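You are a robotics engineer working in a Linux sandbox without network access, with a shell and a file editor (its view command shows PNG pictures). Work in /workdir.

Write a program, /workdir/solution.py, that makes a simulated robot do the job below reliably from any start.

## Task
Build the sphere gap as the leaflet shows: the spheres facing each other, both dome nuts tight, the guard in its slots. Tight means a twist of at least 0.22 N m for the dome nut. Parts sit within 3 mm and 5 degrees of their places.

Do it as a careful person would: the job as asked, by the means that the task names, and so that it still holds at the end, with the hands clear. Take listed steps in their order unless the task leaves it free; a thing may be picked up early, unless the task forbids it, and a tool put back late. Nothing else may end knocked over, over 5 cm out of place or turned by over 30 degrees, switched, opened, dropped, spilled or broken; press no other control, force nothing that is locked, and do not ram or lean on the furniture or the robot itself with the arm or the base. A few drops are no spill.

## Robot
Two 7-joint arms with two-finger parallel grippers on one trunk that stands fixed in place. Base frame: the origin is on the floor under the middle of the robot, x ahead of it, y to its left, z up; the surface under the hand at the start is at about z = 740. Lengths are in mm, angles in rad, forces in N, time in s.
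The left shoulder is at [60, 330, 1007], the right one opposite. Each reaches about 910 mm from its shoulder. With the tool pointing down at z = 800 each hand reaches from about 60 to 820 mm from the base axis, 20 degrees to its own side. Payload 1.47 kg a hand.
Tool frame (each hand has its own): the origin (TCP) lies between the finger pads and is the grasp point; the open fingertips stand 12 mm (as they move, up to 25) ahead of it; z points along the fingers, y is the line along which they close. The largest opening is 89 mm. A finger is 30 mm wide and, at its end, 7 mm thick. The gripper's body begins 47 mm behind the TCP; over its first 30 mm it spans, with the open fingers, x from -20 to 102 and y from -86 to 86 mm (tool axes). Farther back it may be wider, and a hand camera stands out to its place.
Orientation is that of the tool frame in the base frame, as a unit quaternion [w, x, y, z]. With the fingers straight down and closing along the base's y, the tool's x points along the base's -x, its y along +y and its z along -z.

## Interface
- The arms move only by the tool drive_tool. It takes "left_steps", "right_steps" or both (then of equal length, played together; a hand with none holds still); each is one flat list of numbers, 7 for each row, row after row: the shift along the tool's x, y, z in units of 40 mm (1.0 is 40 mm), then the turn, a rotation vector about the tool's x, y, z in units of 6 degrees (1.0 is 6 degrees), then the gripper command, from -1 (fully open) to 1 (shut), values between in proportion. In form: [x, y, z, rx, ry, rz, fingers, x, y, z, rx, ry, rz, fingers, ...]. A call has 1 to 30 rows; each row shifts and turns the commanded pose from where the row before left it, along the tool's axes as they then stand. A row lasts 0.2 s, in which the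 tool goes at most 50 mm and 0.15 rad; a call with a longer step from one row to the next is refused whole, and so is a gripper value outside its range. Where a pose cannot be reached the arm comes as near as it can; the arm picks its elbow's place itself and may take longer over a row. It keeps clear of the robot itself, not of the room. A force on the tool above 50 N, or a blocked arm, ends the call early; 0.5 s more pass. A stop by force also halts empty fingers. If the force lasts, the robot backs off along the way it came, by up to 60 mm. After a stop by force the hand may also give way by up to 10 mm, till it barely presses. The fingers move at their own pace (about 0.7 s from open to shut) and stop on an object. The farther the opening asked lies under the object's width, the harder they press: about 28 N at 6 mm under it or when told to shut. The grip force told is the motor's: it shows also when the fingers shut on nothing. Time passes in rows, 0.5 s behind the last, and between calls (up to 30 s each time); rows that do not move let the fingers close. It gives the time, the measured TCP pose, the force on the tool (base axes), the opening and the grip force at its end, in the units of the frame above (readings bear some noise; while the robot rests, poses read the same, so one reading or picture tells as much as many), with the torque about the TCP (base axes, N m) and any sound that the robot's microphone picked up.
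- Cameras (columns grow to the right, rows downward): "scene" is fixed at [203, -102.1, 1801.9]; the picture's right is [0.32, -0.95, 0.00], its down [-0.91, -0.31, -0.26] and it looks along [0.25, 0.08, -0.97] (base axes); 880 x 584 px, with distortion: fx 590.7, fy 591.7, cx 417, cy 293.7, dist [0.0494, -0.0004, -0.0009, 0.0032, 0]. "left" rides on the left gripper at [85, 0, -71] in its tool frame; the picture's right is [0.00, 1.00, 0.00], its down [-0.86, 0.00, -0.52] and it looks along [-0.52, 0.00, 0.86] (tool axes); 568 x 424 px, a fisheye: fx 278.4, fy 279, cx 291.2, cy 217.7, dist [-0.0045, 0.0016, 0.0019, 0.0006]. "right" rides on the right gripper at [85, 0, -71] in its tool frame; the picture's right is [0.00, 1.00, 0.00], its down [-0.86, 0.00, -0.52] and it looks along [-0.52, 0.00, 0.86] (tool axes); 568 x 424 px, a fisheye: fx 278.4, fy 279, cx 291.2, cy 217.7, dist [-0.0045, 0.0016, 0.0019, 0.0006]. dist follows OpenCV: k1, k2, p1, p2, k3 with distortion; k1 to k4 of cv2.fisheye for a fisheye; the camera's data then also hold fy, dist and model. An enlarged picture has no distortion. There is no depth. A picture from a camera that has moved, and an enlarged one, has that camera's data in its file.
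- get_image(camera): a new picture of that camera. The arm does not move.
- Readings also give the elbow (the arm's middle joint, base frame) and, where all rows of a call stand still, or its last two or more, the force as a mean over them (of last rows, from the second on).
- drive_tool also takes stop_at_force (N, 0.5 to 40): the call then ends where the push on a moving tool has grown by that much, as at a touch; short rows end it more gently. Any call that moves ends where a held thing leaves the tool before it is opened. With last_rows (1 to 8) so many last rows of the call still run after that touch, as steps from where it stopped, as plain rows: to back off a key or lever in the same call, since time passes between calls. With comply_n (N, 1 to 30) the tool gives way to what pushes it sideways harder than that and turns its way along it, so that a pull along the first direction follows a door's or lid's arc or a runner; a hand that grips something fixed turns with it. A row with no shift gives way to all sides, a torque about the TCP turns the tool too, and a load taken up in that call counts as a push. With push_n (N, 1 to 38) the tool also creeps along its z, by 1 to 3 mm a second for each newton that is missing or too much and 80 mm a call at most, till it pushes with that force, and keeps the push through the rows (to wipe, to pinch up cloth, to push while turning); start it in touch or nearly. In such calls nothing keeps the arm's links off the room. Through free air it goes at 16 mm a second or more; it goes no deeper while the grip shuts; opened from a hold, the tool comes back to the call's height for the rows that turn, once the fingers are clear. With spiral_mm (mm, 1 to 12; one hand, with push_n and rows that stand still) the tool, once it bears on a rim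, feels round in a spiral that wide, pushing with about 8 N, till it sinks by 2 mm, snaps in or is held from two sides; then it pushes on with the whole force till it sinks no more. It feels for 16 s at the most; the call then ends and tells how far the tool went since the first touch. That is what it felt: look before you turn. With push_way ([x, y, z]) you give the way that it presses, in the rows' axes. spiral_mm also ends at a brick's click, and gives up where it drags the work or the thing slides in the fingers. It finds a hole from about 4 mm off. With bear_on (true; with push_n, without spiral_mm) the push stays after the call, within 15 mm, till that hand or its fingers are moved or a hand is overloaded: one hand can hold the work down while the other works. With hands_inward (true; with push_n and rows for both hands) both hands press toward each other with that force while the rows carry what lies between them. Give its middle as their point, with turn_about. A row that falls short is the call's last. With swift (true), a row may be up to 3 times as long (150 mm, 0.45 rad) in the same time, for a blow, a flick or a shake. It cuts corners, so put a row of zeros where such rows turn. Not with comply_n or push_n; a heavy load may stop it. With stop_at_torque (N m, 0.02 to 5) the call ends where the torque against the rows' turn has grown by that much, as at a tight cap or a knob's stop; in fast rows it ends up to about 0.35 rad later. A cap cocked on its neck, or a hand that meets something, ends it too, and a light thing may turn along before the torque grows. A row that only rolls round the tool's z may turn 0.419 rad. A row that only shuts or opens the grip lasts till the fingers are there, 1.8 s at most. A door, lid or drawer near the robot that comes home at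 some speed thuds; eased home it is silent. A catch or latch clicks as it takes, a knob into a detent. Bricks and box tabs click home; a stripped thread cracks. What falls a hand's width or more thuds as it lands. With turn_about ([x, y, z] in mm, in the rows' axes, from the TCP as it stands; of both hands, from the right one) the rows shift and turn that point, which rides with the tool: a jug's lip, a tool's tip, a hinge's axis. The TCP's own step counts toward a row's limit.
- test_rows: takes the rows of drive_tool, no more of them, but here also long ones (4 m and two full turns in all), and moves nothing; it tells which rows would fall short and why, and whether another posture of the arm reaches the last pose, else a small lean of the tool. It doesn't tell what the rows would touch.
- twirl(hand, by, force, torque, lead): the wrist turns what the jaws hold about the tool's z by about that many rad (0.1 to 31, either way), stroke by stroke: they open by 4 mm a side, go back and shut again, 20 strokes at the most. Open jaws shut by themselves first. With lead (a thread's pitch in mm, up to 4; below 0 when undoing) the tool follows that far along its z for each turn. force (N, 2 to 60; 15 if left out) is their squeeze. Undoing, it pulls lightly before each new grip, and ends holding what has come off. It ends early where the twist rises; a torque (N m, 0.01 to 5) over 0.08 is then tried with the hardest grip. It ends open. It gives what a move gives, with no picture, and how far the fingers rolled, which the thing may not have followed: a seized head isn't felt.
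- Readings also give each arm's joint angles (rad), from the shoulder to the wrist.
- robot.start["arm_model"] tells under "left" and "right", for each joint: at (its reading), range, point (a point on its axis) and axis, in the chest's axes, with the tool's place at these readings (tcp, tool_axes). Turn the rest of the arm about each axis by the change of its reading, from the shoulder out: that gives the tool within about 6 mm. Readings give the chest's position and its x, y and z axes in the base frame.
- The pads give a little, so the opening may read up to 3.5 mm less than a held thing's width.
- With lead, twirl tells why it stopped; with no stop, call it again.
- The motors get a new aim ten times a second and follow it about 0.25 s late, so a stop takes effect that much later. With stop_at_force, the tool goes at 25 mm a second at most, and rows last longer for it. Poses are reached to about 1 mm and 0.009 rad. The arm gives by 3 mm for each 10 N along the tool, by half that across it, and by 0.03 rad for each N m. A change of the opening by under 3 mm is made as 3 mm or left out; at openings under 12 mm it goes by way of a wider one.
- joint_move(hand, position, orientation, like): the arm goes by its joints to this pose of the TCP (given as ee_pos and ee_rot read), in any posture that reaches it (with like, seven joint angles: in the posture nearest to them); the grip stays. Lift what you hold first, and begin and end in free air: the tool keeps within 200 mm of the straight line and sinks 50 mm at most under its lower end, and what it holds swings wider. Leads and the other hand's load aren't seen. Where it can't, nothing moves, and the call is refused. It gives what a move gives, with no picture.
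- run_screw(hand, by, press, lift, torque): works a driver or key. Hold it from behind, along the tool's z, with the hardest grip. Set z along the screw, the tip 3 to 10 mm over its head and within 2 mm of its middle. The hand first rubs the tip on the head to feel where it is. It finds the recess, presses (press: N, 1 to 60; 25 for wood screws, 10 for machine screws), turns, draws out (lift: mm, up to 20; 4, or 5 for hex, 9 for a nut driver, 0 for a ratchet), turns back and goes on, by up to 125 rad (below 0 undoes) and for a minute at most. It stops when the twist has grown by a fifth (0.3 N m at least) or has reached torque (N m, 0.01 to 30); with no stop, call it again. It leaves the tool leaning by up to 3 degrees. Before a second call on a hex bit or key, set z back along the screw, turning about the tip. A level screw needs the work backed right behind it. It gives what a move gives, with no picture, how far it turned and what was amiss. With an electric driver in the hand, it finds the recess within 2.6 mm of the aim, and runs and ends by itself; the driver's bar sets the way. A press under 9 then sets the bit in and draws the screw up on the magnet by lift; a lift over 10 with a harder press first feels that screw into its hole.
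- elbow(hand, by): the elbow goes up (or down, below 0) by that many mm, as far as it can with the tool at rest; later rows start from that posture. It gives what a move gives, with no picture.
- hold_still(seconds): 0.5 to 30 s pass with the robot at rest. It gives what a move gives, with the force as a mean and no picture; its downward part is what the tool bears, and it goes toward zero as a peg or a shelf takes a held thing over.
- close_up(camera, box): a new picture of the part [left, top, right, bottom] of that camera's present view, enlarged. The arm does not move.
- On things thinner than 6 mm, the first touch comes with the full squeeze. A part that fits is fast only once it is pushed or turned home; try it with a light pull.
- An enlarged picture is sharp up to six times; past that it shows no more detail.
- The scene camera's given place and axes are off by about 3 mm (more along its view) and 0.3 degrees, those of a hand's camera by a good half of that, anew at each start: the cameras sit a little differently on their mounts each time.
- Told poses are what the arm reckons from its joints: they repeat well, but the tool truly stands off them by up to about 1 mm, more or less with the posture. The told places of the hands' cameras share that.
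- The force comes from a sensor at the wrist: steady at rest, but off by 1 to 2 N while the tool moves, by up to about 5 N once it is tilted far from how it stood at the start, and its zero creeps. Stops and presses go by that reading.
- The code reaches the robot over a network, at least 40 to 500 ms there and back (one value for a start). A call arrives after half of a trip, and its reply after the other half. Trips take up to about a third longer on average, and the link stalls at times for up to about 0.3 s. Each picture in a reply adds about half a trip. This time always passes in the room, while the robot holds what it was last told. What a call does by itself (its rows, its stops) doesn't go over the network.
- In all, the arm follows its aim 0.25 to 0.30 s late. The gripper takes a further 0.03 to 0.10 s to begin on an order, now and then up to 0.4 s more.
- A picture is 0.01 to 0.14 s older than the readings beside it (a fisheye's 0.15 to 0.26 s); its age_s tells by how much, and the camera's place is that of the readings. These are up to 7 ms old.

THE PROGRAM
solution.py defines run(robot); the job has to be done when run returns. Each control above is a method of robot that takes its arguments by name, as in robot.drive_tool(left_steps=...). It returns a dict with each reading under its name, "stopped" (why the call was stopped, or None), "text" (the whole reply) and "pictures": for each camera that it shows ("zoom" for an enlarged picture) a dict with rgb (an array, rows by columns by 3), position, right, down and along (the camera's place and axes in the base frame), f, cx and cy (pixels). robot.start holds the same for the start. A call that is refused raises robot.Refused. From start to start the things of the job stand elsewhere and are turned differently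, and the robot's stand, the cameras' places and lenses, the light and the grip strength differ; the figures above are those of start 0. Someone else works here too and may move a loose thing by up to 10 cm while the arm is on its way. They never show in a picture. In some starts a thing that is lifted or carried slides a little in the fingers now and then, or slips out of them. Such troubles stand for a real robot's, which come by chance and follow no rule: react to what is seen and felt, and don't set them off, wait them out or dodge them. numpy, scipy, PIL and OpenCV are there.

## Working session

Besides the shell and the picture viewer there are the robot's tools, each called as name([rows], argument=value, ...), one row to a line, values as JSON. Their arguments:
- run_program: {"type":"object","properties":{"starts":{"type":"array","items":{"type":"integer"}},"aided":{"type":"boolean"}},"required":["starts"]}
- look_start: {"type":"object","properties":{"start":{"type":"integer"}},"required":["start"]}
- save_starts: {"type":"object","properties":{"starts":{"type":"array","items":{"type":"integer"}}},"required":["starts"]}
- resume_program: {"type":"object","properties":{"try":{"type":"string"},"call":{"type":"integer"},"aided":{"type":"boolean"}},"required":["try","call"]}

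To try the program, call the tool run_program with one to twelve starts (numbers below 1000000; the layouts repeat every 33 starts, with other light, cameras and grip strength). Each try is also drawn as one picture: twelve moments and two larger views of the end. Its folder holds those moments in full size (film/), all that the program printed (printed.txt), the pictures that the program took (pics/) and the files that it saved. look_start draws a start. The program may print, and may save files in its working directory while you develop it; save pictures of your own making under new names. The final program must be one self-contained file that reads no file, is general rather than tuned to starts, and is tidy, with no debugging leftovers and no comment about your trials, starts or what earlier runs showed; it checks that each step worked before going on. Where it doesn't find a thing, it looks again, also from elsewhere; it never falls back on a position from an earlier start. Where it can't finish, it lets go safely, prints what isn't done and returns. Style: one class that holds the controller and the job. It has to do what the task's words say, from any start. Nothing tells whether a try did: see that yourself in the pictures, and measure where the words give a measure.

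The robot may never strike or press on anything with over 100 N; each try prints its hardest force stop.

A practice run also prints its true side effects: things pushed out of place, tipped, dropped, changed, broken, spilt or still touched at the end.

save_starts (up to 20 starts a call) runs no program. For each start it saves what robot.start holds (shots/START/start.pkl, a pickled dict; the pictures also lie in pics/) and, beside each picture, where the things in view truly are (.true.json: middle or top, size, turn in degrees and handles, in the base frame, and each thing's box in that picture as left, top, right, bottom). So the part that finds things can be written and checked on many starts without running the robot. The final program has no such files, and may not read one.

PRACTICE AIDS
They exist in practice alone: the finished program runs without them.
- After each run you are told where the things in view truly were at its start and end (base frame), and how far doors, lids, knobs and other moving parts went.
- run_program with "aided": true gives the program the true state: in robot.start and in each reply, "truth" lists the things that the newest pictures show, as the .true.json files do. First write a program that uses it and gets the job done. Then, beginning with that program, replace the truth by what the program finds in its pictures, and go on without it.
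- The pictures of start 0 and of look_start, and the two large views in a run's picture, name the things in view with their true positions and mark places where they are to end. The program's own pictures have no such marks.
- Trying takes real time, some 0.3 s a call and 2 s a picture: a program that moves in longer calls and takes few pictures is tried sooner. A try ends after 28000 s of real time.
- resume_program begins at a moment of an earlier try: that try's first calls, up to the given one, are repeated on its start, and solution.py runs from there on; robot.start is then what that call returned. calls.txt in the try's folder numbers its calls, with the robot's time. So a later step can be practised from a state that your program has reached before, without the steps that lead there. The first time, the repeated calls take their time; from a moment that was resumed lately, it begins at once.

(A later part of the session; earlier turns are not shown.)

```bash
cd /workdir; cat dev/e_plan.py
```

```text
# ---------------------------------------------------------------- where things belong

STEPS = {"post": 2, "electrode": 2, "nut": 2, "guard": 1}
POST_SEAT, ROD_HEIGHT, NUT_HEIGHT, NUT_TRAVEL, GUARD_SEAT = 16.0, 111.0, 120.0, 4.0, 14.0
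ENTRY = {"post": 18.0, "electrode": 18.0, "nut": 4.0, "guard": 9.0}


def thing(kind, frame, fixed=False, model=None):
    """Something on the bench. A fixed one is not to be moved: furniture or a part in its seat."""
    return Record(kind=kind, shape=model or SHAPES[kind], frame=frame, fixed=fixed, tight=False, views=[])


def middle_of(item):
    return carry(item.frame, item.shape.middle[None])[0]


def nearness(item, places):
    """How near a thing comes to any of the places, seen from above."""
    points = np.array([place.frame[:2, 3] for place in places])
    return length(carry(item.frame, item.shape.cloud)[:, None, :2] - points).min()


def settle(item):
    """Sets a thing that all but stands upright quite so, and one that all but rests on the table on it."""
    if item.kind != "leaflet" and tilt_of(item.frame[:3, 2]) < (15 if item.kind == "nut" else 4):
        pivot = pose(middle_of(item))
        item.frame = pivot @ pose(turn=np.cross(item.frame[:3, 2], UP)) @ inverse(pivot) @ item.frame
    gap = carry(item.frame, item.shape.cloud)[:, 2].min() - TABLE
    item.frame = raised(item.frame, -gap * (gap < (3 if tilt_of(item.frame[:3, 2]) < 1 else 0)))


def tilt_of(axes):
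    """The angle in degrees between the vertical and these directions."""
    return np.degrees(np.arccos(np.clip(axes[..., 2], -1, 1)))


def seats(kind, base, things):
    """Where parts of a kind belong, each place with the thing that bears it there."""
    if kind == "guard":
        return [Record(frame=raised(base.frame, GUARD_SEAT), bearer=base)]
    found = []
    for side in (1, -1):
        socket = base.frame @ pose((side * SOCKET_X, 0, POST_SEAT)) @ spin("z", 90 + side * 90)
        if kind == "post":
            found.append(Record(frame=socket, bearer=base))
        for post in things:
            if kind != "post" and post.kind == "post" and post.fixed and sits(post, socket, 3):
                top = post.frame @ spin("z", 180 * (post.frame[:3, 0] @ socket[:3, 0] < 0))
                rod = pose(UP * ROD_HEIGHT) @ spin("y", 90)
                found.append(Record(frame=top @ (rod if kind == "electrode" else pose(UP * NUT_HEIGHT)), bearer=post))
    return found


def sits(part, frame, slack=1.0):
    """Whether a part is at the given place, allowing for its symmetry and a nut's travel."""
    miss = middle_of(part) - carry(frame, part.shape.middle[None])[0]
    off, askew = inverse(frame) @ part.frame, 0.0
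    if part.kind == "nut":
        miss[2] -= np.clip(miss[2], -NUT_TRAVEL, 0)
    else:
        askew = max(tilt_of(off[:3, 2]), 0 if KINDS[part.kind].round else np.degrees(abs(off[1, 0])))
    return max(length(miss[:2]) / 2.5, abs(miss[2]) / 4, askew / 4) < slack


def open_seats(kind, base, things):
    return [seat for seat in seats(kind, base, things)
            if not any(part.kind == kind and part.fixed and sits(part, seat.frame, 3) for part in things)]


def things_in(views, base, before):
    """All things that the views show. Seated parts that still show keep what was known of them."""
    claim(base, views)
    things = [base] + [part for part in before if part.fixed and part.kind in STEPS and
                       likeness(part.shape, part.frame[None], views)[0] > (0.4 if part.kind == "nut" else 0.18)]
    for part in things[1:]:
        claim(part, views)
    for kind in ("leaflet", "holder", "guard", "post", "electrode", "nut"):
        model, known = SHAPES[kind], KINDS[kind]
        count = STEPS.get(kind, 1) - sum(item.kind == kind for item in things)
        if not count:
            continue
        places = carry(base.frame, grid(np.arange(-370, 341, known.step), np.arange(-290, 221, known.step), 0))
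        likely = (open_seats(kind, base, things) if kind in STEPS else []) + [old for old in before if old.kind == kind]
        frames = [*candidates(kind, places, views, 2 * count + 1),
                  *(climbed(known, model, place.frame, views, 0.3) for place in likely)]
        for _ in range(count):
            scores = likeness(model, np.array(frames), views)
            if scores.max() < 0.27:
                break
            item = thing(kind, frames.pop(scores.argmax()), kind not in STEPS)
            item.frame, _ = fitted(model, item.frame, views, things, 5,
                                   known.spread + (0, 0, 0.3, 0.002, 0.002, 0.002), pose(middle_of(item)))
            settle(item)
            things.append(item)
            claim(item, views)
    return things


def studied(part, wide_views, others):
    """The pose of a part that is not upright, tried in its enlarged views with all rolls."""
    slack, pivot = (5, 5, 5, 0.15, 0.15, 0.15), pose(middle_of(part))
    trials = [fitted(part.shape, part.frame @ pose(UP * along) @ spin("z", roll), part.views, others, 7, slack, pivot)
              for roll in range(0, 1 if KINDS[part.kind].round else 180, 20) for along in (-7, 0, 7)]
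    frame = max(trials, key=lambda trial: trial[1])[0]
    return fitted(part.shape, frame, part.views + wide_views, others, 3, slack, pivot)[0]


def level_roll(frame):
    """The turn about a frame's z, in degrees, that brings its y level or, if it is upright, square."""
    x, y = (0.02, 0, 1) @ frame[:3, :2]
    return np.degrees(np.arctan2(y, x))


def alike(part, frame):
    """The poses in which a part looks as it does in the given one."""
    if KINDS[part.kind].round:
        rolls = level_roll(frame) - level_roll(part.frame) + np.arange(0, 360, 15)
    else:
        rolls = np.array([0, 180])
    return frame @ poses((0, 0, 0), np.outer(np.radians(rolls), UP))


def parking(part, base, things, lying=False):
    """Free places on the table where a part can rest, as poses with their costs."""
    spots = carry(base.frame, grid(np.arange(-280, 281, 20), np.arange(-60, 161, 20), 0))
    others = [item for item in things if item is not part]
    outlines = cKDTree(np.concatenate([carry(item.frame, item.shape.cloud)[:, :2] for item in others]))
    costs = (length(spots - middle_of(part)) + length(spots - base.frame[:3, 3])) / 250
    costs += (np.maximum(110 - outlines.query(spots[:, :2])[0], 0) / 30) ** 2
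    costs[length(spots - base.frame[:3, 3]) < 130] = np.inf
    rest = spin("y", -90) @ spin("z", -level_roll(part.frame)) if lying else KINDS[part.kind].rests[0][0]
    rest = pose(-carry(rest, part.shape.middle[None])[0]) @ rest
    rest = raised(rest, -carry(rest, part.shape.skin)[:, 2].min())
    found = []
    for _ in range(14):
        best = costs.argmin()
        for yaw in range(0, 360, 20):
            frame = pose(spots[best]) @ spin("z", yaw) @ rest
            points = carry(frame, part.shape.cloud[::5])
            on_table = (np.abs(carry(inverse(base.frame), points)[:, :2] - (0, 40)) < (310, 160)).all()
            if on_table and outlines.query(points[:, :2])[0].min() > 20:
                found.append(Record(frame=frame, bearer=None, cost=costs[best]))
        costs[length(spots - spots[best]) < 50] = np.inf
    return found


# ---------------------------------------------------------------- room for the hand

MARGINS = {"base": 2.0, "holder": 2.5, "leaflet": 5.0, "next bench": 3.0, "hand": 10.0}
HOVER, TRAVEL_HEIGHT, MOST_TILT = 70.0, TABLE + 225, 62.0
NUT_WIDTH, NUT_OPENING = 33.4, 44.0

# Places along the part's axis, width, ways round it, pitches, depths on the pads, cost, good for seating.
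ALL_ROUND = range(0, 360, 15)
GRIPS = {
    "post": [((98.5,), 24.0, (0, 180), (0, 15, 30, 45), (7.5,), 0.0, True),
             ((98.5,), 52.0, (90, 270), (0, 15, 30, 45), (9, 5), 1.5, True),
             ((68.8, 55.8), 37.6, ALL_ROUND, (45, 60, 90, 120), (9, 13, 6), 1.0, False)],
    "electrode": [((-45.0, -51.0), 23.6, ALL_ROUND, (-90, -75, -105, -60, -120), (9, 6, 4), 0.0, True),
                  ((2.0, 9.0, -11.0), 9.6, ALL_ROUND, (-90, -70, -110), (9, 6, 4), 1.5, False),
                  ((50.0,), 39.7, ALL_ROUND, (-90, -70, -110), (12,), 6.0, False)],
    "nut": [((9.5,), NUT_WIDTH, ALL_ROUND, (0, 15, 30), (7, 3.5), 0.0, True),
            ((8.0,), NUT_WIDTH, ALL_ROUND, (50, 90, 130), (6,), 1.0, False)],
    "guard": [((137.0,), 68.0, (0, 180), (0, 15, 30), (12,), 0.0, True),
              ((158.0,), 22.0, ALL_ROUND, (0, 25, 45, 90), (7,), 3.0, False)],
}


def grips_on(part, seating, upright):
    """The ways to hold a part: the tool's pose in the part's frame, the width and a cost."""
    found = []
    for alongs, width, ways, pitches, depths, cost, good in GRIPS[part.kind]:
        first = level_roll(part.frame) if ways is ALL_ROUND else 0
        for along, way, pitch, depth in product(alongs, ways, sorted({*pitches, *-np.array(pitches)}), depths):
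            tool = (pose(UP * along) @ spin("z", first + way) @ spin("y", pitch) @ DOWNWARD
                    @ pose(UP * (depth - tip_lead(width))))
            tilt = tilt_of(-(part.frame @ tool)[:3, 2])
            if max(tilt, upright * abs(pitch)) < MOST_TILT and (good or not seating):
                flaws = 0.3 * (pitch not in pitches) + 0.8 * depths.index(depth) + 1.2 * (along != alongs[0])
                found.append(Record(tool=tool, width=width, depth=depth, cost=cost + flaws + (tilt / 25) ** 2))
    return sorted(found, key=lambda grip: grip.cost)


@lru_cache(maxsize=None)
def hand_solids(width, opening, swept=0.0):
    """The room that the hand takes between two openings, and as it backs off by swept mm."""
    solids = packed(hand_pieces(width) + (hand_pieces(opening)[:10] if opening != width else []))
    solids.middle[:, 2] -= swept / 2
    solids.half[:, 2] += swept / 2
    return solids


def scenery(things, care=1.0):
    """Things as points, with the margin that is to be kept from each thing and from the table."""
    clouds = [carry(item.frame, item.shape.cloud) for item in things]
    margins = [MARGINS.get(item.kind, 2.0 if item.fixed else 4.0) for item in things]
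    return Record(points=np.concatenate(clouds), margins=care * np.array(margins + [1.5]),
                  owners=np.repeat(np.arange(len(things)), [len(cloud) for cloud in clouds]),
                  loose=np.array([not item.fixed for item in things] + [False]))


def gaps(solids, frame, scene, far=40.0):
    """The gap between solids in a frame and each thing of a scene; the table comes last."""
    local = (scene.points - frame[:3, 3]) @ frame[:3, :3]
    low, high = (solids.middle - solids.half).min(0), (solids.middle + solids.half).max(0)
    near = ((local > low - far) & (local < high + far)).all(1)
    result = np.full(len(scene.margins), far)
    np.minimum.at(result, scene.owners[near], distance(solids, local[near]))
    drop = solids.half * np.abs(frame[2, :3])
    drop = length(drop * solids.round) + (drop * ~solids.round).sum(1)
    result[-1] = (carry(frame, solids.middle)[:, 2] - drop).min() - TABLE
    return result


def crowding(solids, frame, scene):
    """A cost for how near solids come to things; infinite within a margin."""
    room = gaps(solids, frame, scene) / scene.margins - 1
    return np.inf if room.min() < 0 else 0.6 * np.minimum(scene.margins, 5) @ np.maximum(1 - room / 3, 0) ** 2


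def picks(part, scene, seating, upright=False):
    """The grips for which there is room round a part, the cheapest first."""
    found, itself = [], scenery([part])
    for grip in grips_on(part, seating, upright):
        tool, options = part.frame @ grip.tool, []
        if len(found) > 12 and grip.cost > np.median([pick.cost for pick in found]) + 3:
            break
        if gaps(hand_solids(grip.width, grip.width), tool, itself, 2.0)[0] < -1.5:
            continue
        for spare, cost in ((20, 0.0), (11, 1.5), (7, 3.5)):
            opening = min(grip.width + spare, FULL_OPENING)
            if gaps(hand_solids(opening, opening, HOVER), tool, itself, 5.0)[0] > 2.5:
                options.append((cost + crowding(hand_solids(grip.width, opening, HOVER), tool, scene), opening))
        if options and min(options)[0] < np.inf:
            found.append(Record(**{**vars(grip), "cost": grip.cost + min(options)[0]}, opening=min(options)[1]))
    return sorted(found, key=lambda pick: pick.cost)


# ---------------------------------------------------------------- ways for the arm

def backed(tool, by):
    return tool @ pose(-UP * by)


def leg(arm, joints, start, end):
    """The straight way between two tool poses that the arm can go, or None."""
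    swing = wrapped(lean_and_yaw(end)[1] - lean_and_yaw(start)[1])
    for laps in (0, -int(np.sign(swing))):
        extent = length(end[:3, 3] - start[:3, 3]) + 120 * abs(swing + 2 * np.pi * laps)
        path = between(start, end, np.linspace(0, 1, 3 + int(extent / 16)), laps)
        reached, room = follow(arm, joints, path[::-3][::-1])
        if room > 0.12:
            return Record(path=path, laps=laps, joints=reached, end=end)
    return None


def forearm_is_clear(arm, joints, scene):
    points = carry(arm.chest, arm_state(arm, joints)[1])
    line = np.r_[np.linspace(points[3], points[5], 6), points[6:]]
    return line[:, 2].min() > TABLE + 70 and length(scene.points[::3, None] - line).min() > 70


def stays_clear(bodies, path, scene, spare=None):
    """Whether bodies that ride with the tool keep clear along a path: by spare mm more than the
    margins or, without that, no less than at the path's lower end, its bearers there aside."""
    for solids, offset in bodies:
        if spare is None:
            least = gaps(solids, min(path[0], path[-1], key=lambda tool: tool[2, 3]) @ offset, scene)
            least = np.where(~scene.loose & (least < 1), -np.inf, np.minimum(least - 1.5, scene.margins))
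        else:
            least = scene.margins + spare
        if any((gaps(solids, tool @ offset, scene) < least).any() for tool in path):
            return False
    return True


def route(arm, joints, start, end, bodies, scene, lifts=(0, 0), height=0.0):
    """A way up, across and down again as three legs, as near to the given height as may be."""
    floors, too_high = (start[2, 3] + lifts[0], end[2, 3] + lifts[1]), [np.inf]
    tops = np.arange(min(floors), max(*floors, TABLE + 370), 18.0)
    for top in tops[np.argsort(np.abs(tops - height - 9))]:
        corners = [raised(tool, max(top, floor) - tool[2, 3]) for tool, floor in zip((start, end), floors)]
        if top > min(too_high) or len(too_high) > 3 or not stays_clear(bodies, corners, scene, 10):
            continue
        legs = [Record(joints=joints, end=start)]
        for corner in corners + [end]:
            legs.append(legs[-1] and leg(arm, legs[-1].joints, legs[-1].end, corner))
        if not legs[-1]:
            too_high.append(top)
        elif stays_clear(bodies, legs[2].path, scene, 10):
            upright = [between(one.path[0], one.end, np.linspace(0, 1, 2 * len(one.path))) for one in legs[1::2]]
            return legs[1:] if all(stays_clear(bodies, path, scene) for path in upright) else None
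    return None


def within_reach(arm, tools):
    """A quick test: not too far out, and the camera not turned right at the shoulder."""
    ways = carry(tools, np.array([(0, 0, -247.0)]))[..., 0, :] - carry(arm.chest, arm.points[:1])[0]
    return (length(ways) < 715) & ((unit(ways * (1, 1, 0)) * tools[..., :3, 0]).sum(-1) > -0.96)


def set_downs(arm, part, grip, places, scene, count):
    """The best ways to set a part, held by a grip, at one of the places."""
    frames = np.concatenate([alike(part, place.frame) for place in places])
    owners = np.repeat(np.arange(len(places)), len(frames) // len(places))
    tools, start = frames @ grip.tool, part.frame @ grip.tool
    tilts = tilt_of(-tools[:, :3, 2])
    costs = (np.array([getattr(place, "cost", 0.0) for place in places])[owners] + (tilts / 25) ** 2
             + 0.2 * (1 - tools[:, :3, 0] @ start[:3, 0]) + length(tools[:, :3, 3] - start[:3, 3]) / 400)
    costs[(tilts > MOST_TILT) | ~within_reach(arm, tools)] = np.inf
    solids, found = hand_solids(grip.width, min(grip.width + 12, FULL_OPENING), HOVER), []
    for index in np.argsort(costs)[:count]:
        if costs[index] < np.inf and len(found) < 4:
            cost = costs[index] + crowding(solids, tools[index], scene)
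            if cost < np.inf and (gaps(part.shape.solids, frames[index], scene) > 4)[scene.loose].all():
                found.append(Record(place=places[owners[index]], frame=frames[index], cost=cost))
    return sorted(found, key=lambda option: option.cost)


def carrying(arm, joints, part, grip, option, scene):
    """The legs on which a held part goes to its place, if the hand can also leave it there."""
    start, end = part.frame @ grip.tool, option.frame @ grip.tool
    bodies = [(hand_solids(grip.width, grip.width), np.eye(4)), (part.shape.solids, inverse(grip.tool))]
    legs = route(arm, joints, start, end, bodies, scene, (25, ENTRY[part.kind] + 22))
    if legs and forearm_is_clear(arm, legs[-1].joints, scene) and leg(arm, legs[-1].joints, end, backed(end, HOVER)):
        return legs
    return None


def fetching(arm, joints, tool, part, grip, scene, everything):
    """The legs on which the empty hand gets to hover before a part, and its joints at the part."""
    goal = part.frame @ grip.tool
    bodies = [(hand_solids(grip.opening, FULL_OPENING), np.eye(4))]
    legs = route(arm, joints, tool, backed(goal, HOVER), bodies, everything, height=TRAVEL_HEIGHT)
    last = legs and leg(arm, legs[-1].joints, backed(goal, HOVER), goal)
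    return (legs, last.joints) if last and forearm_is_clear(arm, last.joints, scene) else (None, None)


def over_nut(nut, yaw, height):
    """The tool upright over a nut on its stud, with the fingertips that high over the nut's seat."""
    height += TABLE + POST_SEAT + NUT_HEIGHT - NUT_TRAVEL + tip_lead(NUT_WIDTH)
    return pose((*nut.frame[:2, 3], height)) @ spin("z", yaw) @ DOWNWARD


def resting_pose(hand, base, arm, ahead=-150, aside=340, yaw=294):
    """A pose high over the bench, from the base's middle; the right hand mirrors the left."""
    shoulder, side = carry(arm.chest, arm.points[:1])[0, :2], HANDS[hand]
    way = base[:2] + (ahead, side * aside) - shoulder
    place = shoulder + unit(way) * np.clip(length(way), 260, 590)
    return pose((*place, TABLE + 335)) @ spin("z", side * yaw) @ DOWNWARD
```

```bash
cd /workdir; sed -n 1,280p dev/f_job.py
```

```text
# ---------------------------------------------------------------- the robot and its job

SURVEY = ((-110, 170, 15), (-60, 190, 100), (50, 160, 185), (-20, 260, 275))
FIRM_TWIST, LEAST_TWIST, PITCH, NUT_TURNS, STROKE = 0.33, 0.26, 1.5, 3, 255
ATTEMPTS = 10


class SphereGapBuilder:
    """Drives the robot through the job. A step that goes wrong raises RuntimeError, upon which
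    the hands are freed, the bench is looked at anew and the work goes on from what is found."""

    def __init__(self, robot):
        self.robot, self.state = robot, dict(robot.start)
        chest = pose(self.state["chest position"])
        chest[:3, :3] = np.transpose(self.state["chest axes"])
        self.arms = {}
        for hand in HANDS:
            model = self.state["arm_model"][hand]
            tool = pose(model["tcp"])
            tool[:3, :3] = np.transpose(model["tool_axes"])
            self.arms[hand] = Record(points=np.array(model["point"]), axes=unit(np.array(model["axis"])), chest=chest,
                                     zero=np.array(model["at"]), range=np.array(model["range"]), tool=tool)
        self.opening = dict.fromkeys(HANDS, FULL_OPENING)
        self.mounts, self.lenses = {}, {}
        self.base, self.things, self.views, self.load, self.care = None, [], [], None, 1.0

    # ------------------------------------------------------------ controller

    def call(self, name, **arguments):
        try:
            reply = getattr(self.robot, name)(**arguments)
        except self.robot.Refused as refusal:
            raise RuntimeError(f"{name} was refused: {refusal}") from refusal
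        self.state.update(reply)
        return reply

    def tool(self, hand):
        w, x, y, z = self.state[hand + "_ee_rot"]
        return pose(self.state[hand + "_ee_pos"], Rotation.from_quat([x, y, z, w]).as_rotvec())

    def joints(self, hand):
        return np.array(self.state[hand + "_joint angles"])

    def width(self, hand):
        return float(self.state[hand + "_gripper_width"])

    def drive(self, rows, **options):
        """Plays rows of shifts (mm) and turns (degrees) for each hand. Gives why they were stopped."""
        rows = {hand + "_steps": np.c_[np.array(steps) / (40, 40, 40, 6, 6, 6),
                                       np.full(len(steps), 1 - 2 * self.opening[hand] / FULL_OPENING)]
                for hand, steps in rows.items()}
        for first in range(0, max(map(len, rows.values())), 30):
            chunk = {name: steps[first:first + 30].ravel().tolist() for name, steps in rows.items()}
            stopped = self.call("drive_tool", **chunk, **options)["stopped"]
            if stopped:
                return stopped
        return None

    def glide(self, goals, step=45.0, turn=8.0, **options):
        """Moves hands straight to their goals, by at most step mm and turn degrees a row."""
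        def rows(hand, count):
            path = between(self.tool(hand), goals[hand], np.linspace(0, 1, count + 1), laps[hand])
            steps = inverse(path[:-1]) @ path[1:]
            return np.c_[steps[:, :3, 3], Rotation.from_matrix(steps[:, :3, :3]).as_rotvec(degrees=True)]

        laps = {hand: getattr(leg(self.arms[hand], self.joints(hand), self.tool(hand), goal), "laps", 0)
                for hand, goal in goals.items()}
        needed = max((length(rows(hand, 40).reshape(-1, 2, 3)) / (step, turn)).max() for hand in goals)
        return self.drive({hand: rows(hand, 1 + int(40 * needed)) for hand in goals}, **options)

    def move(self, hand, goal, step=45.0, turn=8.0, exact=False, **options):
        """A move through free air; nothing may stop it."""
        for _ in range(3 if exact else 1):
            miss = inverse(self.tool(hand)) @ goal
            if length(miss[:3, 3]) < 0.2 and length(turn_of(miss)) < 0.003:
                return
            stopped = self.glide({hand: goal}, step, turn, **options)
            if stopped:
                raise RuntimeError(f"the {hand} hand was stopped: {stopped}")
        if length(self.tool(hand)[:3, 3] - goal[:3, 3]) > 8:
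            raise RuntimeError(f"the {hand} hand fell short of its goal")

    def travel(self, hand, legs):
        for way in legs:
            self.move(hand, way.end)

    def set_fingers(self, hand, opening):
        self.opening[hand] = min(opening, FULL_OPENING)
        self.drive({hand: np.zeros((2, 6))})

    def look(self, hand, point=None, radius=0.0):
        """A view from a hand's camera: the whole one, or enlarged round a point if that is in it."""
        if point is None:
            picture = self.call("get_image", camera=hand)["pictures"][hand]
        else:
            lens = self.lenses[hand]
            lens.camera = self.tool(hand) @ lens.offset
            middle = pixels(lens, point[None])[0]
            half = max(40.0, lens.focus[0] * np.arctan(radius / length(point - lens.camera[:3, 3])))
            box = np.clip([middle - half, middle + half], 0, lens.size).astype(int)
            if np.ptp(box, axis=0).min() < half:
                return None
            picture = self.call("close_up", camera=hand, box=box.ravel().tolist())["pictures"]["zoom"]
        view = make_view(picture, self.tool(hand), self.width(hand))
        view.camera, view.side = view.told @ self.mounts.get(hand, np.eye(4)), hand
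        if point is None:
            self.lenses[hand] = Record(focus=view.focus, centre=view.centre, lens=view.lens,
                                       size=view.valid.shape[::-1], offset=inverse(view.tool) @ view.told)
        return view

    # ------------------------------------------------------------ knowing the bench

    def hand_body(self, hand):
        """A hand as a thing that hides others and has to be kept clear of."""
        return thing("hand", self.tool(hand), True, Record(opaque=packed(hand_pieces(self.width(hand))), cloud=HAND.cloud))

    def others(self, *left_out):
        return [item for item in self.things if not any(item is one for one in left_out)]

    def scene(self, hand, *left_out):
        return scenery(self.others(*left_out) + [thing("next bench", self.base.frame, True)]
                       + [self.hand_body(other) for other in HANDS if other != hand], self.care)

    def tour(self, middle, stations, zoom=False):
        """Takes both hands through poses round a middle. Gives the whole and the enlarged views."""
        wide, close = [], []
        for number, station in enumerate(stations):
            stopped = self.glide({hand: resting_pose(hand, middle, self.arms[hand], *station) for hand in HANDS})
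            if stopped:
                raise RuntimeError(f"the hands were stopped: {stopped}")
            wide += [self.look(hand) for hand in HANDS]
            if zoom and number % 2 == 0:
                close += [self.look(hand, middle + 20 * UP, 135) for hand in HANDS]
        return wide, [view for view in close if view]

    def find_base(self):
        """Finds the base, and from it how the cameras sit. Gives the views of the tour round it."""
        places, middle = grid(np.arange(300, 760, 16), np.arange(-320, 321, 16)), np.array([510.0, 0.0, TABLE])
        views, _ = self.tour(middle, ((-110, 200, 20),))
        for stations in (((-30, 170, 60),), SURVEY[1:]):
            views += self.tour(middle, stations)[0]
            frames = candidates("base", places, painted(views, middle), 3)
            if likeness(SHAPES["base"], frames[:1], views)[0] > 0.4:
                break
        middle = frames[0, :3, 3]
        views, close = self.tour(middle, SURVEY, zoom=True)
        frames = candidates("base", places, painted(views, middle), 3)
        if likeness(SHAPES["base"], frames[:1], views)[0] < 0.35:
            raise RuntimeError("the base is not to be found")
        frame = fitted(SHAPES["base"], frames[0], views, (), 6, (8, 8, 0.1, 1e-3, 1e-3, 0.1))[0]
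        frame = frame @ spin("z", 180 * (frame[1, 0] < 0))
        found = []
        for hand in HANDS:
            mine = [[view for view in group if view.side == hand] for group in (views, close)]
            self.mounts[hand], seen = camera_mount(frame, *mine)
            found.append(inverse(frame) @ seen)
            for view in mine[0]:
                view.camera = view.told @ self.mounts[hand]
        shift, turn = np.mean([(off[:3, 3], turn_of(off)) for off in found], 0)
        frame = frame @ pose(shift, turn)
        self.base = thing("base", pose((*frame[:2, 3], TABLE), turn_of(frame) * UP), True)
        return views

    def survey(self):
        """Looks at the whole bench from all round and finds each thing on it."""
        views = self.tour(self.base.frame[:3, 3], SURVEY)[0] if self.base else self.find_base()
        self.glide({hand: resting_pose(hand, self.base.frame[:3, 3], self.arms[hand]) for hand in HANDS})
        self.things = things_in(painted(views, self.base.frame[:3, 3]), self.base, self.things)
        for view in views:
            view.paints = view.steps = None
        self.views = views
        for part in [item for item in self.things if not item.fixed]:
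            for seat in open_seats(part.kind, self.base, self.things):
                if sits(part, seat.frame, 3):
                    self.check_seated(part, seat)
            if not part.fixed and part.kind != "electrode" and tilt_of(part.frame[:3, 2]) > 8:
                part.views = self.close_ups(part, HANDS)
                part.frame = studied(part, views, self.others(part))

    def close_ups(self, part, hands):
        views = [self.look(hand, middle_of(part), length(part.shape.half) + 14) for hand in hands]
        return [view for view in views if view]

    def views_against(self, bearer, part):
        """Both hands' views of a part, each set right by the bearer that it shows too."""
        views = []
        point = (middle_of(part) + part.frame[:3, 3]) / 2
        for eye in HANDS:
            view = self.look(eye, point, max(55.0, length(part.shape.half) + 10))
            if view:
                view.screens = [self.hand_body(other) for other in HANDS if other != eye]
                seen, met = fitted(bearer.shape, bearer.frame, [view], self.others(bearer), 4,
                                   (2, 2, 0.2, 1e-3, 1e-3, 1e-3), pose(point))
                if met > 0.3:
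                    shift = bearer.frame @ inverse(seen)
                    view.camera, view.tool = shift @ view.camera, shift @ view.tool
                    views.append(view)
        return views

    # ------------------------------------------------------------ choosing the next move

    def plan(self, part, places, seating, *ignored):
        """The best way for either hand to take a part to one of the places, or None."""
        options = []
        for hand, arm in self.arms.items():
            mine = [place for place in places if self.on_side(hand, place.frame[:3, 3])]
            if not mine or not self.on_side(hand, middle_of(part)):
                continue
            scene, best = self.scene(hand, part, *ignored), np.inf
            across = max(-HANDS[hand] * (middle_of(part) - self.base.frame[:3, 3])[1], 0) / 100
            grips = picks(part, scene, seating, tilt_of(mine[0].frame[:3, 2]) < 20)
            for grip in [grip for grip in grips if within_reach(arm, part.frame @ grip.tool)][:40]:
                for option in set_downs(arm, part, grip, mine, scene, 24 if grip.cost < best else 3):
                    best = min(best, grip.cost + option.cost)
                    options.append(Record(hand=hand, part=part, grip=grip, option=option, scene=scene, seating=seating,
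                                          cost=grip.cost + option.cost + across))
        fetched = {}
        for plan in sorted(options, key=lambda plan: plan.cost)[:120]:
            arm, key = self.arms[plan.hand], id(plan.grip)
            if key not in fetched:
                fetched[key] = fetching(arm, self.joints(plan.hand), self.tool(plan.hand), part, plan.grip,
                                        plan.scene, self.scene(plan.hand, *ignored))
            plan.legs, joints = fetched[key]
            if plan.legs and carrying(arm, joints, part, plan.grip, plan.option, plan.scene):
                return plan
        return None

    def on_side(self, hand, point):
        return HANDS[hand] * (point - self.base.frame[:3, 3])[1] > -225

    def plan_aside(self, part, onward=lambda: True, lying=False):
        """A plan to rest a part on a free spot, such that the onward plan can then be made."""
        places, kept = parking(part, self.base, self.things, lying), part.frame
        for _ in range(10):
            plan = self.plan(part, places, False)
            if plan is None:
                break
            part.frame = plan.option.frame
            fits, part.frame = onward(), kept
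            if fits:
                return plan
            places = [place for place in places
                      if length((place.frame - plan.option.frame)[:3] @ (0, 0, 100, 1)) > 75]
        return None

    def gets_stranded(self, part):
        """Whether the parts that go in before it would leave no good grip on a part."""
        built = [item for item in self.things if item.fixed and item.kind == "post"]
        for kind in ("post", "electrode", "nut"):
            built += [thing(kind, seat.frame, True) for seat in open_seats(kind, self.base, built)]
        scene = scenery(built)
        if any(gaps(part.shape.solids, raised(part.frame, lift), scene)[:-1].min() < 5 for lift in range(0, 150, 8)):
            return True
        scene = scenery(built + [item for item in self.things if item.kind not in STEPS])
        return min([grip.cost for grip in picks(part, scene, True)], default=np.inf) > 7

    def plan_rescue(self, kind, places, loose):
        """Before the posts go in: a plan to clear away a part that they would hem in."""
        for part in loose:
            if kind == "post" != part.kind and nearness(part, places) < 100 and self.gets_stranded(part):
                yield self.plan_aside(part)

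    def plan_progress(self, kind, places, loose):
        """Plans to seat a part or else to stand it up, to make room round it or to grip it anew."""
        wanted = [part for part in loose if part.kind == kind]
        for part in wanted:
            yield self.plan(part, places, True)
        for part in wanted:
            if kind != "electrode" and tilt_of(part.frame[:3, 2]) > 20:
                yield self.plan_aside(part) or self.plan_aside(part, partial(self.plan_aside, part), lying=True)
        for part in wanted:
            for other in sorted(loose, key=lambda other: nearness(other, places + [part]))[:4]:
                if other is part or self.plan(part, places, True, other):
                    yield self.plan_aside(other, partial(self.plan, part, places, True))

    def next_plan(self, kind):
        """What to move next in order to get a part of this kind into its seat."""
        places = open_seats(kind, self.base, self.things)
```

```bash
cd /workdir; sed -n 280,560p dev/f_job.py; cat dev/hooks.py dev/build.py
```

```text
        places = open_seats(kind, self.base, self.things)
        loose = sorted((item for item in self.things if places and not item.fixed), key=lambda item: nearness(item, places))
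        for planner, self.care in product((self.plan_rescue, self.plan_progress), (1.0, 0.4)):
            for plan in filter(None, planner(kind, places, loose)):
                return plan
        raise RuntimeError(f"no {kind} can be brought to its seat")

    # ------------------------------------------------------------ handling

    def confirm(self, hand, part, reach):
        """Looks at a part from close by. Gives how far it was from where it was thought to be."""
        fresh, before = self.close_ups(part, [hand]), part.frame
        part.views = part.views[-2:] + fresh
        others, pivot = self.others(part), pose(middle_of(part))
        lean = 0.003 if tilt_of(before[:3, 2]) < 1 else 0.04
        rise = 0.1 if lean < 0.01 and before[2, 3] < TABLE + 1 else 2.0
        part.frame, _ = fitted(part.shape, before, part.views + self.views * (len(part.views) < 2), others,
                               reach, (3, 3, rise, lean, lean, 0.1), pivot)
        settle(part)
        if fitted(part.shape, part.frame, fresh, others, 2, (1, 1, 1, 0.01, 0.01, 0.01), pivot)[1] < 0.3:
            raise RuntimeError(f"the {part.kind} is not where it was")
        return length(carry(part.frame, part.shape.cloud) - carry(before, part.shape.cloud)).max()

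    def pick(self, plan):
        """Takes hold of the plan's part. Gives False if a close look calls for a new plan."""
        hand, part, grip = plan.hand, plan.part, plan.grip
        self.opening[hand] = grip.opening
        self.travel(hand, plan.legs)
        if self.confirm(hand, part, 6) > 6:
            return False
        goal = part.frame @ grip.tool
        self.move(hand, backed(goal, 45), 20)
        self.move(hand, goal, 5, stop_at_force=6)
        self.confirm(hand, part, 4)
        self.move(hand, part.frame @ grip.tool, 5, exact=True)
        self.set_fingers(hand, 0)
        if not -4 < self.width(hand) - grip.width < 2.5:
            self.set_fingers(hand, grip.opening)
            raise RuntimeError(f"the fingers did not close on the {part.kind}")
        part.views = []
        self.load = Record(hand=hand, part=part, grip=Record(**{**vars(grip), "tool": inverse(part.frame) @ self.tool(hand)}))
        return True

    def carry_to(self, option):
        """Lifts the load and takes it over its place."""
        hand, part, grip = self.load.hand, self.load.part, self.load.grip
        part.frame = self.tool(hand) @ inverse(grip.tool)
        legs = carrying(self.arms[hand], self.joints(hand), part, grip, option, self.scene(hand, part))
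        if not legs:
            raise RuntimeError(f"there is no way for the {part.kind}")
        self.move(hand, legs[0].end, 15)
        self.move(hand, legs[1].end, 25, 6)

    def sight_load(self, bearer):
        """Measures how the load sits in the fingers, against the bearer if there is one."""
        hand, part, grip = self.load.hand, self.load.part, self.load.grip
        part.frame, tool = self.tool(hand) @ inverse(grip.tool), self.tool(hand)
        if abs(self.width(hand) - grip.width) > 5:
            raise RuntimeError(f"the {part.kind} has left the fingers")
        views = self.views_against(bearer, part) if bearer else self.close_ups(part, HANDS)
        pivot = tool @ pose(UP * (tip_lead(grip.width) - grip.depth))
        slack = (1.5, 1.5, 2, 0.003, 0.01, 0.003) if part.kind == "nut" else (4, 1.5, 4, 0.01, 0.15, 0.01)
        frame, met = fitted(part.shape, part.frame, views, self.others(part), 7, slack, pivot)
        if met < 0.3:
            raise RuntimeError(f"the {part.kind} is not to be made out in the fingers")
        change = length(carry(frame, part.shape.cloud) - carry(part.frame, part.shape.cloud)).max()
        part.frame, grip.tool = frame, inverse(frame) @ tool
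        return change

    def lower(self, frame, height, force):
        """Lowers the load from a height over a pose till it bears. Gives how far above it is then."""
        hand, part, grip = self.load.hand, self.load.part, self.load.grip
        goal = frame @ grip.tool
        self.move(hand, raised(goal, height), 5, 4, exact=True, stop_at_force=10)
        self.glide({hand: raised(goal, -7)}, 1.5, stop_at_force=force)
        part.frame = self.tool(hand) @ inverse(grip.tool)
        return self.tool(hand)[2, 3] - goal[2, 3]

    def insert(self, option):
        """Puts the load into its seat, feeling round if it catches on the rim."""
        hand, part, grip = self.load.hand, self.load.part, self.load.grip
        entry, bearer = ENTRY[part.kind], option.place.bearer
        self.sight_load(bearer)
        over = option.frame @ grip.tool
        self.move(hand, raised(over, max(self.tool(hand)[2, 3] - over[2, 3], entry + 10)), 12, 4)
        shifts = [(0, 0)] * 2 + [(size * np.cos(way), size * np.sin(way)) for size, count in ((1.0, 4), (2.0, 8))
                                 for way in np.arange(count) * 2 * np.pi / count]
        for number, shift in enumerate(shifts):
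            self.move(hand, raised(option.frame @ grip.tool, entry + 6), 12, 4, exact=True)
            if number in (0, 1, 6):
                self.sight_load(bearer)
            if self.lower(pose((*shift, 0)) @ option.frame, entry + 4, 5 if part.kind == "electrode" else 7) < 2.2:
                return
            self.move(hand, raised(self.tool(hand), entry + 6 - (part.frame[2, 3] - option.frame[2, 3])), 8)
        raise RuntimeError(f"the {part.kind} does not go into its seat")

    def put_down(self, option):
        self.sight_load(None)
        if self.lower(option.frame, 10, 3) > 6:
            raise RuntimeError(f"the {self.load.part.kind} does not get down to the table")

    def let_go(self):
        hand, self.load = self.load.hand, None
        self.set_fingers(hand, self.width(hand) + 12)
        self.move(hand, backed(self.tool(hand), HOVER), 15)

    def withdraw(self, hand):
        """Takes an empty hand to its place of rest."""
        tool, rest = self.tool(hand), resting_pose(hand, self.base.frame[:3, 3], self.arms[hand])
        legs = route(self.arms[hand], self.joints(hand), tool, rest, [(hand_solids(self.opening[hand], FULL_OPENING), np.eye(4))],
                     self.scene(hand), height=TRAVEL_HEIGHT)
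        self.glide({hand: legs[0].end if legs else raised(tool, max(TRAVEL_HEIGHT - tool[2, 3], 0))})
        self.opening[hand] = FULL_OPENING
        self.move(hand, rest)

    def check_seated(self, part, seat):
        """Measures a part against its bearer, and notes whether it sits in its seat."""
        lean = 0.003 if part.kind == "nut" else 0.03
        part.frame, met = fitted(part.shape, part.frame, self.views_against(seat.bearer, part), self.others(part),
                                 5, (2, 2, 2, lean, lean, 0.05), pose(middle_of(part)))
        part.fixed = met > 0.3 and sits(part, seat.frame)
        return part.fixed

    def carry_out(self, plan):
        hand, part = plan.hand, plan.part
        if not self.pick(plan):
            return self.withdraw(hand)
        self.carry_to(plan.option)
        if plan.seating:
            self.insert(plan.option)
            self.let_go()
            if not self.check_seated(part, plan.option.place):
                raise RuntimeError(f"the {part.kind} is not in its seat")
        else:
            self.put_down(plan.option)
            self.let_go()
            settle(part)
            part.views = self.close_ups(part, HANDS)
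            self.confirm(hand, part, 8)
        return self.withdraw(hand)

    # ------------------------------------------------------------ tightening

    def twist(self, hand):
        """The torque with which the hand tightens."""
        return float(self.state[hand + "_wrist_torque"][2])

    def roll(self, hand, degrees, step, lead=0.0, **options):
        count = 1 + int(0.999 * abs(degrees) / step)
        return self.drive({hand: [(0, 0, lead * degrees / count / 360, 0, 0, degrees / count)] * count}, **options)

    def grip_nut(self, hand, nut, yaw, height):
        """Rolls the open hand back to a yaw, with its fingertips that high over the nut's seat, and grips."""
        self.roll(hand, -((yaw - np.degrees(lean_and_yaw(self.tool(hand))[1]) + 20) % 360 - 20), 22)
        self.move(hand, over_nut(nut, yaw, height), 5, stop_at_force=8)
        self.move(hand, over_nut(nut, yaw, height), 5, stop_at_force=8)
        free = self.twist(hand)
        self.set_fingers(hand, 0)
        if abs(self.width(hand) - NUT_WIDTH) > 4:
            self.set_fingers(hand, NUT_OPENING)
            raise RuntimeError("the fingers did not close on the nut")
        return free

    def tighten(self, nut):
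        """Runs a nut down its stud, stroke by stroke above the electrode, then pulls it tight
        in a deeper grip with the fingers at both sides of the electrode."""
        hand = "left" if (nut.frame[:3, 3] - self.base.frame[:3, 3])[1] > 0 else "right"
        arm, self.opening[hand] = self.arms[hand], NUT_OPENING
        way = nut.frame[:3, 3] - carry(arm.chest, arm.points[:1])[0]
        first = np.degrees(np.arctan2(way[1], way[0])) + 315
        across = first - 30 - (first - 30 - np.degrees(np.arctan2(*self.base.frame[1::-1, 0]))) % 180
        legs = route(arm, self.joints(hand), self.tool(hand), over_nut(nut, first - 110, 50),
                     [(hand_solids(NUT_WIDTH, FULL_OPENING), np.eye(4))], self.scene(hand), height=TRAVEL_HEIGHT)
        if not legs:
            raise RuntimeError("there is no way to the nut")
        self.travel(hand, legs)
        views = self.close_ups(nut, [hand])
        self.move(hand, over_nut(nut, first, 40))
        nut.frame, met = fitted(nut.shape, nut.frame, views + self.close_ups(nut, [hand]), self.others(nut),
                                4, (2, 2, 2, 0.003, 0.003, 0.003))
        if met < 0.3:
            raise RuntimeError("the nut is not on its stud")
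        for stroke in range(8):
            self.grip_nut(hand, nut, first, 9)
            bears = self.roll(hand, STROKE, 12 if stroke < NUT_TURNS * 360 // STROKE else 4, PITCH, stop_at_torque=0.1)
            self.set_fingers(hand, NUT_OPENING)
            if bears:
                self.move(hand, over_nut(nut, across + 15, 10))
                nut.tight = self.pull_tight(hand, self.grip_nut(hand, nut, across + 15, 4))
                self.set_fingers(hand, NUT_OPENING)
                self.move(hand, backed(self.tool(hand), HOVER if nut.tight else 8), 15)
            if nut.tight:
                return self.withdraw(hand)
        raise RuntimeError("the nut does not come tight")

    def pull_tight(self, hand, free):
        """Turns on by small steps till the twist is firm, then eases the post back in its socket."""
        most = 0.0
        for _ in range(20):
            self.roll(hand, 1.5, 1.5, PITCH)
            most = max(most, self.twist(hand) - free)
            if most > FIRM_TWIST:
                break
        for _ in range(4):
            self.roll(hand, -1, 1)
            if self.twist(hand) - free < 0.03:
                break
        self.roll(hand, -1.5, 1.5)
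        return most > LEAST_TWIST

    # ------------------------------------------------------------ the job

    def still_to_do(self):
        """The first step that is not done, or None."""
        for kind, count in STEPS.items():
            seated = [part for part in self.things if part.kind == kind and part.fixed]
            if kind == "nut" and not all(nut.tight for nut in seated):
                return "tighten"
            if len(seated) < count:
                return kind
        return None

    def work(self):
        """Does the steps that are left, in their order."""
        for _ in range(24):
            step = self.still_to_do()
            if step is None:
                return
            if step == "tighten":
                self.tighten(next(part for part in self.things if part.kind == "nut" and part.fixed and not part.tight))
            else:
                self.carry_out(self.next_plan(step))

    def free_hands(self):
        """After a mishap: sets down what is still held and takes both hands out of the way."""
        if self.load and abs(self.width(self.load.hand) - self.load.grip.width) < 5:
            hand, part, grip = self.load.hand, self.load.part, self.load.grip
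            part.frame, scene = self.tool(hand) @ inverse(grip.tool), self.scene(hand, part)
            with suppress(RuntimeError):
                for option in set_downs(self.arms[hand], part, grip, parking(part, self.base, self.things), scene, 60):
                    if carrying(self.arms[hand], self.joints(hand), part, grip, option, scene):
                        self.carry_to(option)
                        break
            self.glide({hand: raised(self.tool(hand), TABLE - self.tool(hand)[2, 3])}, 3, stop_at_force=3)
        if self.load:
            self.let_go()
        for hand in HANDS if self.base else ():
            self.withdraw(hand)

    def build(self):
        for attempt in range(ATTEMPTS + 1):
            try:
                self.free_hands()
                if attempt < ATTEMPTS and self.still_to_do():
                    self.survey()
                    self.work()
                if attempt == ATTEMPTS or not self.still_to_do():
                    break
            except RuntimeError as trouble:
                print(f"Trouble: {trouble}.")
        left = self.still_to_do()
        print(f"Not finished: the step '{left}' and those after it are not done." if left else "The sphere gap is built.")


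def run(robot):
    SphereGapBuilder(robot).build()
import time, pickle, traceback
np.set_printoptions(precision=1, suppress=True, linewidth=200)
G = Record(job=None, n=0, t0=time.time(), calls=0, fits=[])
def log(*a):
    with open('log.txt', 'a') as f:
        print('%4d %4.0f %4.0f' % (G.calls, G.job.state.get('t', 0) if G.job else 0, time.time() - G.t0), *a, file=f)
def brief(item):
    return '%s%s%s t%.0f y%.0f' % (item.kind, '#' if item.fixed and item.kind in STEPS else '', middle_of(item), tilt_of(item.frame[:3, 2]),
        np.degrees(np.arctan2(*item.frame[1::-1, 2 if tilt_of(item.frame[:3, 2]) > 45 else 0])))
def overlay(view, items, size=420):
    s = size / max(view.rgb.shape)
    im = cv2.resize(np.ascontiguousarray(view.rgb), None, fx=s, fy=s, interpolation=cv2.INTER_AREA)
    for model, F, others, col in items:
        for p in (pixels(view, outline(model, F, view, others).places) + 0.5) * s - 0.5:
            cv2.circle(im, (int(p[0] * 16), int(p[1] * 16)), 10, col, -1, cv2.LINE_AA, 4)
    out = np.zeros((size, size, 3), np.uint8); out[:im.shape[0], :im.shape[1]] = im[:size, :size]
    return out
def save(tag, ims):
    if ims:
        G.n += 1; cv2.imwrite('ov%03d_%s.jpg' % (G.n, tag), np.hstack(ims)[:, :, ::-1]); return 'ov%03d' % G.n
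_fitted = fitted
def fitted(model, frame, views, others=(), *a, **k):
    F, met = _fitted(model, frame, views, others, *a, **k)
    G.fits = G.fits[-5:] + [(model, frame, F, met, views, others)]
    return F, met
def show_fit(tag, i=-1):
    if len(G.fits) < -i: return ''
    model, F0, F, met, views, others = G.fits[i]
    d = carry(F, model.middle[None])[0] - carry(F0, model.middle[None])[0]
    return '%s d%s r%s met %.2f n%d' % (save(tag, [overlay(v, [(model, F, others, (0, 255, 0))]) for v in views if v.lens is None][-3:]), d, np.degrees(turn_of(F @ inverse(F0))), met, len(views))
def wrap(name, after=None, before=None):
    plain = getattr(SphereGapBuilder, name)
    def hooked(self, *a, **k):
        G.job = self
        if before: before(self, *a, **k)
        try:
            r = plain(self, *a, **k)
        except RuntimeError as e:
            if after and not getattr(e, 'seen', 0):
                e.seen = 1; log('TROUBLE in', name, e, show_fit('trouble'))
            raise
        if after: after(self, r, *a, **k)
        return r
    setattr(SphereGapBuilder, name, hooked)
def a_call(s, r, name, **k):
    G.calls += 1
    if r.get('stopped') and not ('stop_at_force' in k or 'stop_at_torque' in k): log('STOP', name, r['stopped'])
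    for t in r.get('truth') or ():
        k = NAMES.get(t['name'])
        if k:
            G.truth = [o for o in G.truth if not (o['k'] == k and length(o['c'] - t['centre']) < 3)] + [dict(k=k, c=np.array(t['centre'], float), yaw=t['yaw'], tilt=t.get('tilt', 0), n=G.calls)]
NAMES = {'electrode post': 'post', 'sphere electrode': 'electrode', 'dome nut': 'nut', 'spark guard': 'guard', 'electrode holder': 'holder'}
G.truth = []
def err(item, since=3):
    T = [t for t in G.truth if t['k'] == item.kind and t['n'] > G.calls - since]
    if not T: return ''
    t = min(T, key=lambda t: length(t['c'] - middle_of(item)) - 0.01 * t['n'])
    return 'ERR%s true t%.0f y%.0f' % (middle_of(item) - t['c'], t['tilt'], t['yaw'])
def in_hand(s):
    h, p = s.load.hand, s.load.part
    T = [t for t in G.truth if t['k'] == p.kind and t['n'] > G.calls - 6]
    if not T: return ''
    t = min(T, key=lambda t: length(t['c'] - middle_of(p)) - 0.5 * t['n'])
    return 'inhand true %s est %s' % (carry(inverse(s.tool(h)), t['c'][None])[0], carry(inverse(s.load.grip.tool), p.shape.middle[None])[0])
wrap('call', a_call)
def a_survey(s, r):
    log('survey', '; '.join(brief(t) + (' ' + err(t, 25)[:-9] if G.truth else '') for t in s.things))
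    V = s.views[-8:]; items = [(t.shape, t.frame, (), (0, 255, 0)) for t in s.things]
    G.n += 1; cv2.imwrite('ov%03d_survey.jpg' % G.n, np.vstack([np.hstack([overlay(v, items, 568)[:424] for v in V[i:i + 2]]) for i in (0, 4)])[:, :, ::-1])
wrap('survey', a_survey)
wrap('find_base', lambda s, r: log('base', s.base.frame[:3, 3], {h: (m[:3, 3], np.degrees(turn_of(m)).round(2).tolist()) for h, m in s.mounts.items()}))
def a_plan(s, p, kind):
    T, U = p.part.frame @ p.grip.tool, p.option.frame @ p.grip.tool
    log('PLAN', 'seat' if p.seating else 'PARK', p.hand, brief(p.part), '->', p.option.frame[:3, 3], 'cost %.1f care %.1f w%.0f open %.0f depth %.0f' % (p.cost, s.care, p.grip.width, p.grip.opening, p.grip.depth),
        'tilt %.0f/%.0f yaw %.0f/%.0f' % (tilt_of(-T[:3, 2]), tilt_of(-U[:3, 2]), np.degrees(lean_and_yaw(T)[1]), np.degrees(lean_and_yaw(U)[1])))
wrap('next_plan', a_plan)
wrap('confirm', lambda s, r, *a: log(' confirm %.1f' % r, show_fit('confirm', -2), 'fresh %.2f' % G.fits[-1][3], err(a[1])))
wrap('pick', lambda s, r, p: log(' pick', r, 'width', s.width(p.hand), s.state[p.hand + '_force'], in_hand(s) if r else ''))
wrap('carry_to', lambda s, r, o: None)
wrap('sight_load', lambda s, r, b: log(' sight %.1f' % r, show_fit('load'), 'w', s.width(s.load.hand), err(s.load.part), in_hand(s)))
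wrap('lower', lambda s, r, *a: log(' lower %.1f' % r, s.state[s.load.hand + '_force'], str(s.state['stopped'])[:18]))
wrap('insert', lambda s, r, o: None)
wrap('put_down', lambda s, r, o: None)
wrap('let_go', lambda s, r: None)
wrap('withdraw', lambda s, r, h: None)
wrap('check_seated', lambda s, r, p, pl: log(' seated', brief(p), show_fit('seated'), err(p)))
wrap('roll', lambda s, r, h, d, *a, **k: log('  roll %.1f' % d, 'yaw %.1f z %.1f' % (np.degrees(lean_and_yaw(s.tool(h))[1]), s.tool(h)[2, 3]), 'w', s.width(h), s.state[h + '_force'], s.state[h + '_wrist_torque'], str(r)[:18]))
wrap('tighten', lambda s, r, n: log(' tightened', n.tight))
wrap('free_hands', lambda s, r: None)
def run(robot):
    robot.start.setdefault('arm_model', ARM_MODEL)
    try:
        SphereGapBuilder(robot).build()
    except Exception:
        log(traceback.format_exc()); raise
    log('END')
import glob,sys
src=''.join(open(f).read() for f in sorted(glob.glob('/workdir/dev/[a-z]_*.py')))
if 'final' in sys.argv:
    src=src.replace(', rgb=picture["rgb"])',')')
else:
    src+='\n'+open('/workdir/dev/xarm.py').read()+'\n'+open('/workdir/dev/hooks.py').read()
    for a in sys.argv[1:]: src+='\n'+open('/workdir/dev/'+a).read()
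compile(src,'solution.py','exec'); open('/workdir/solution.py','w').write(src); print(len(src.splitlines()),'lines')
```

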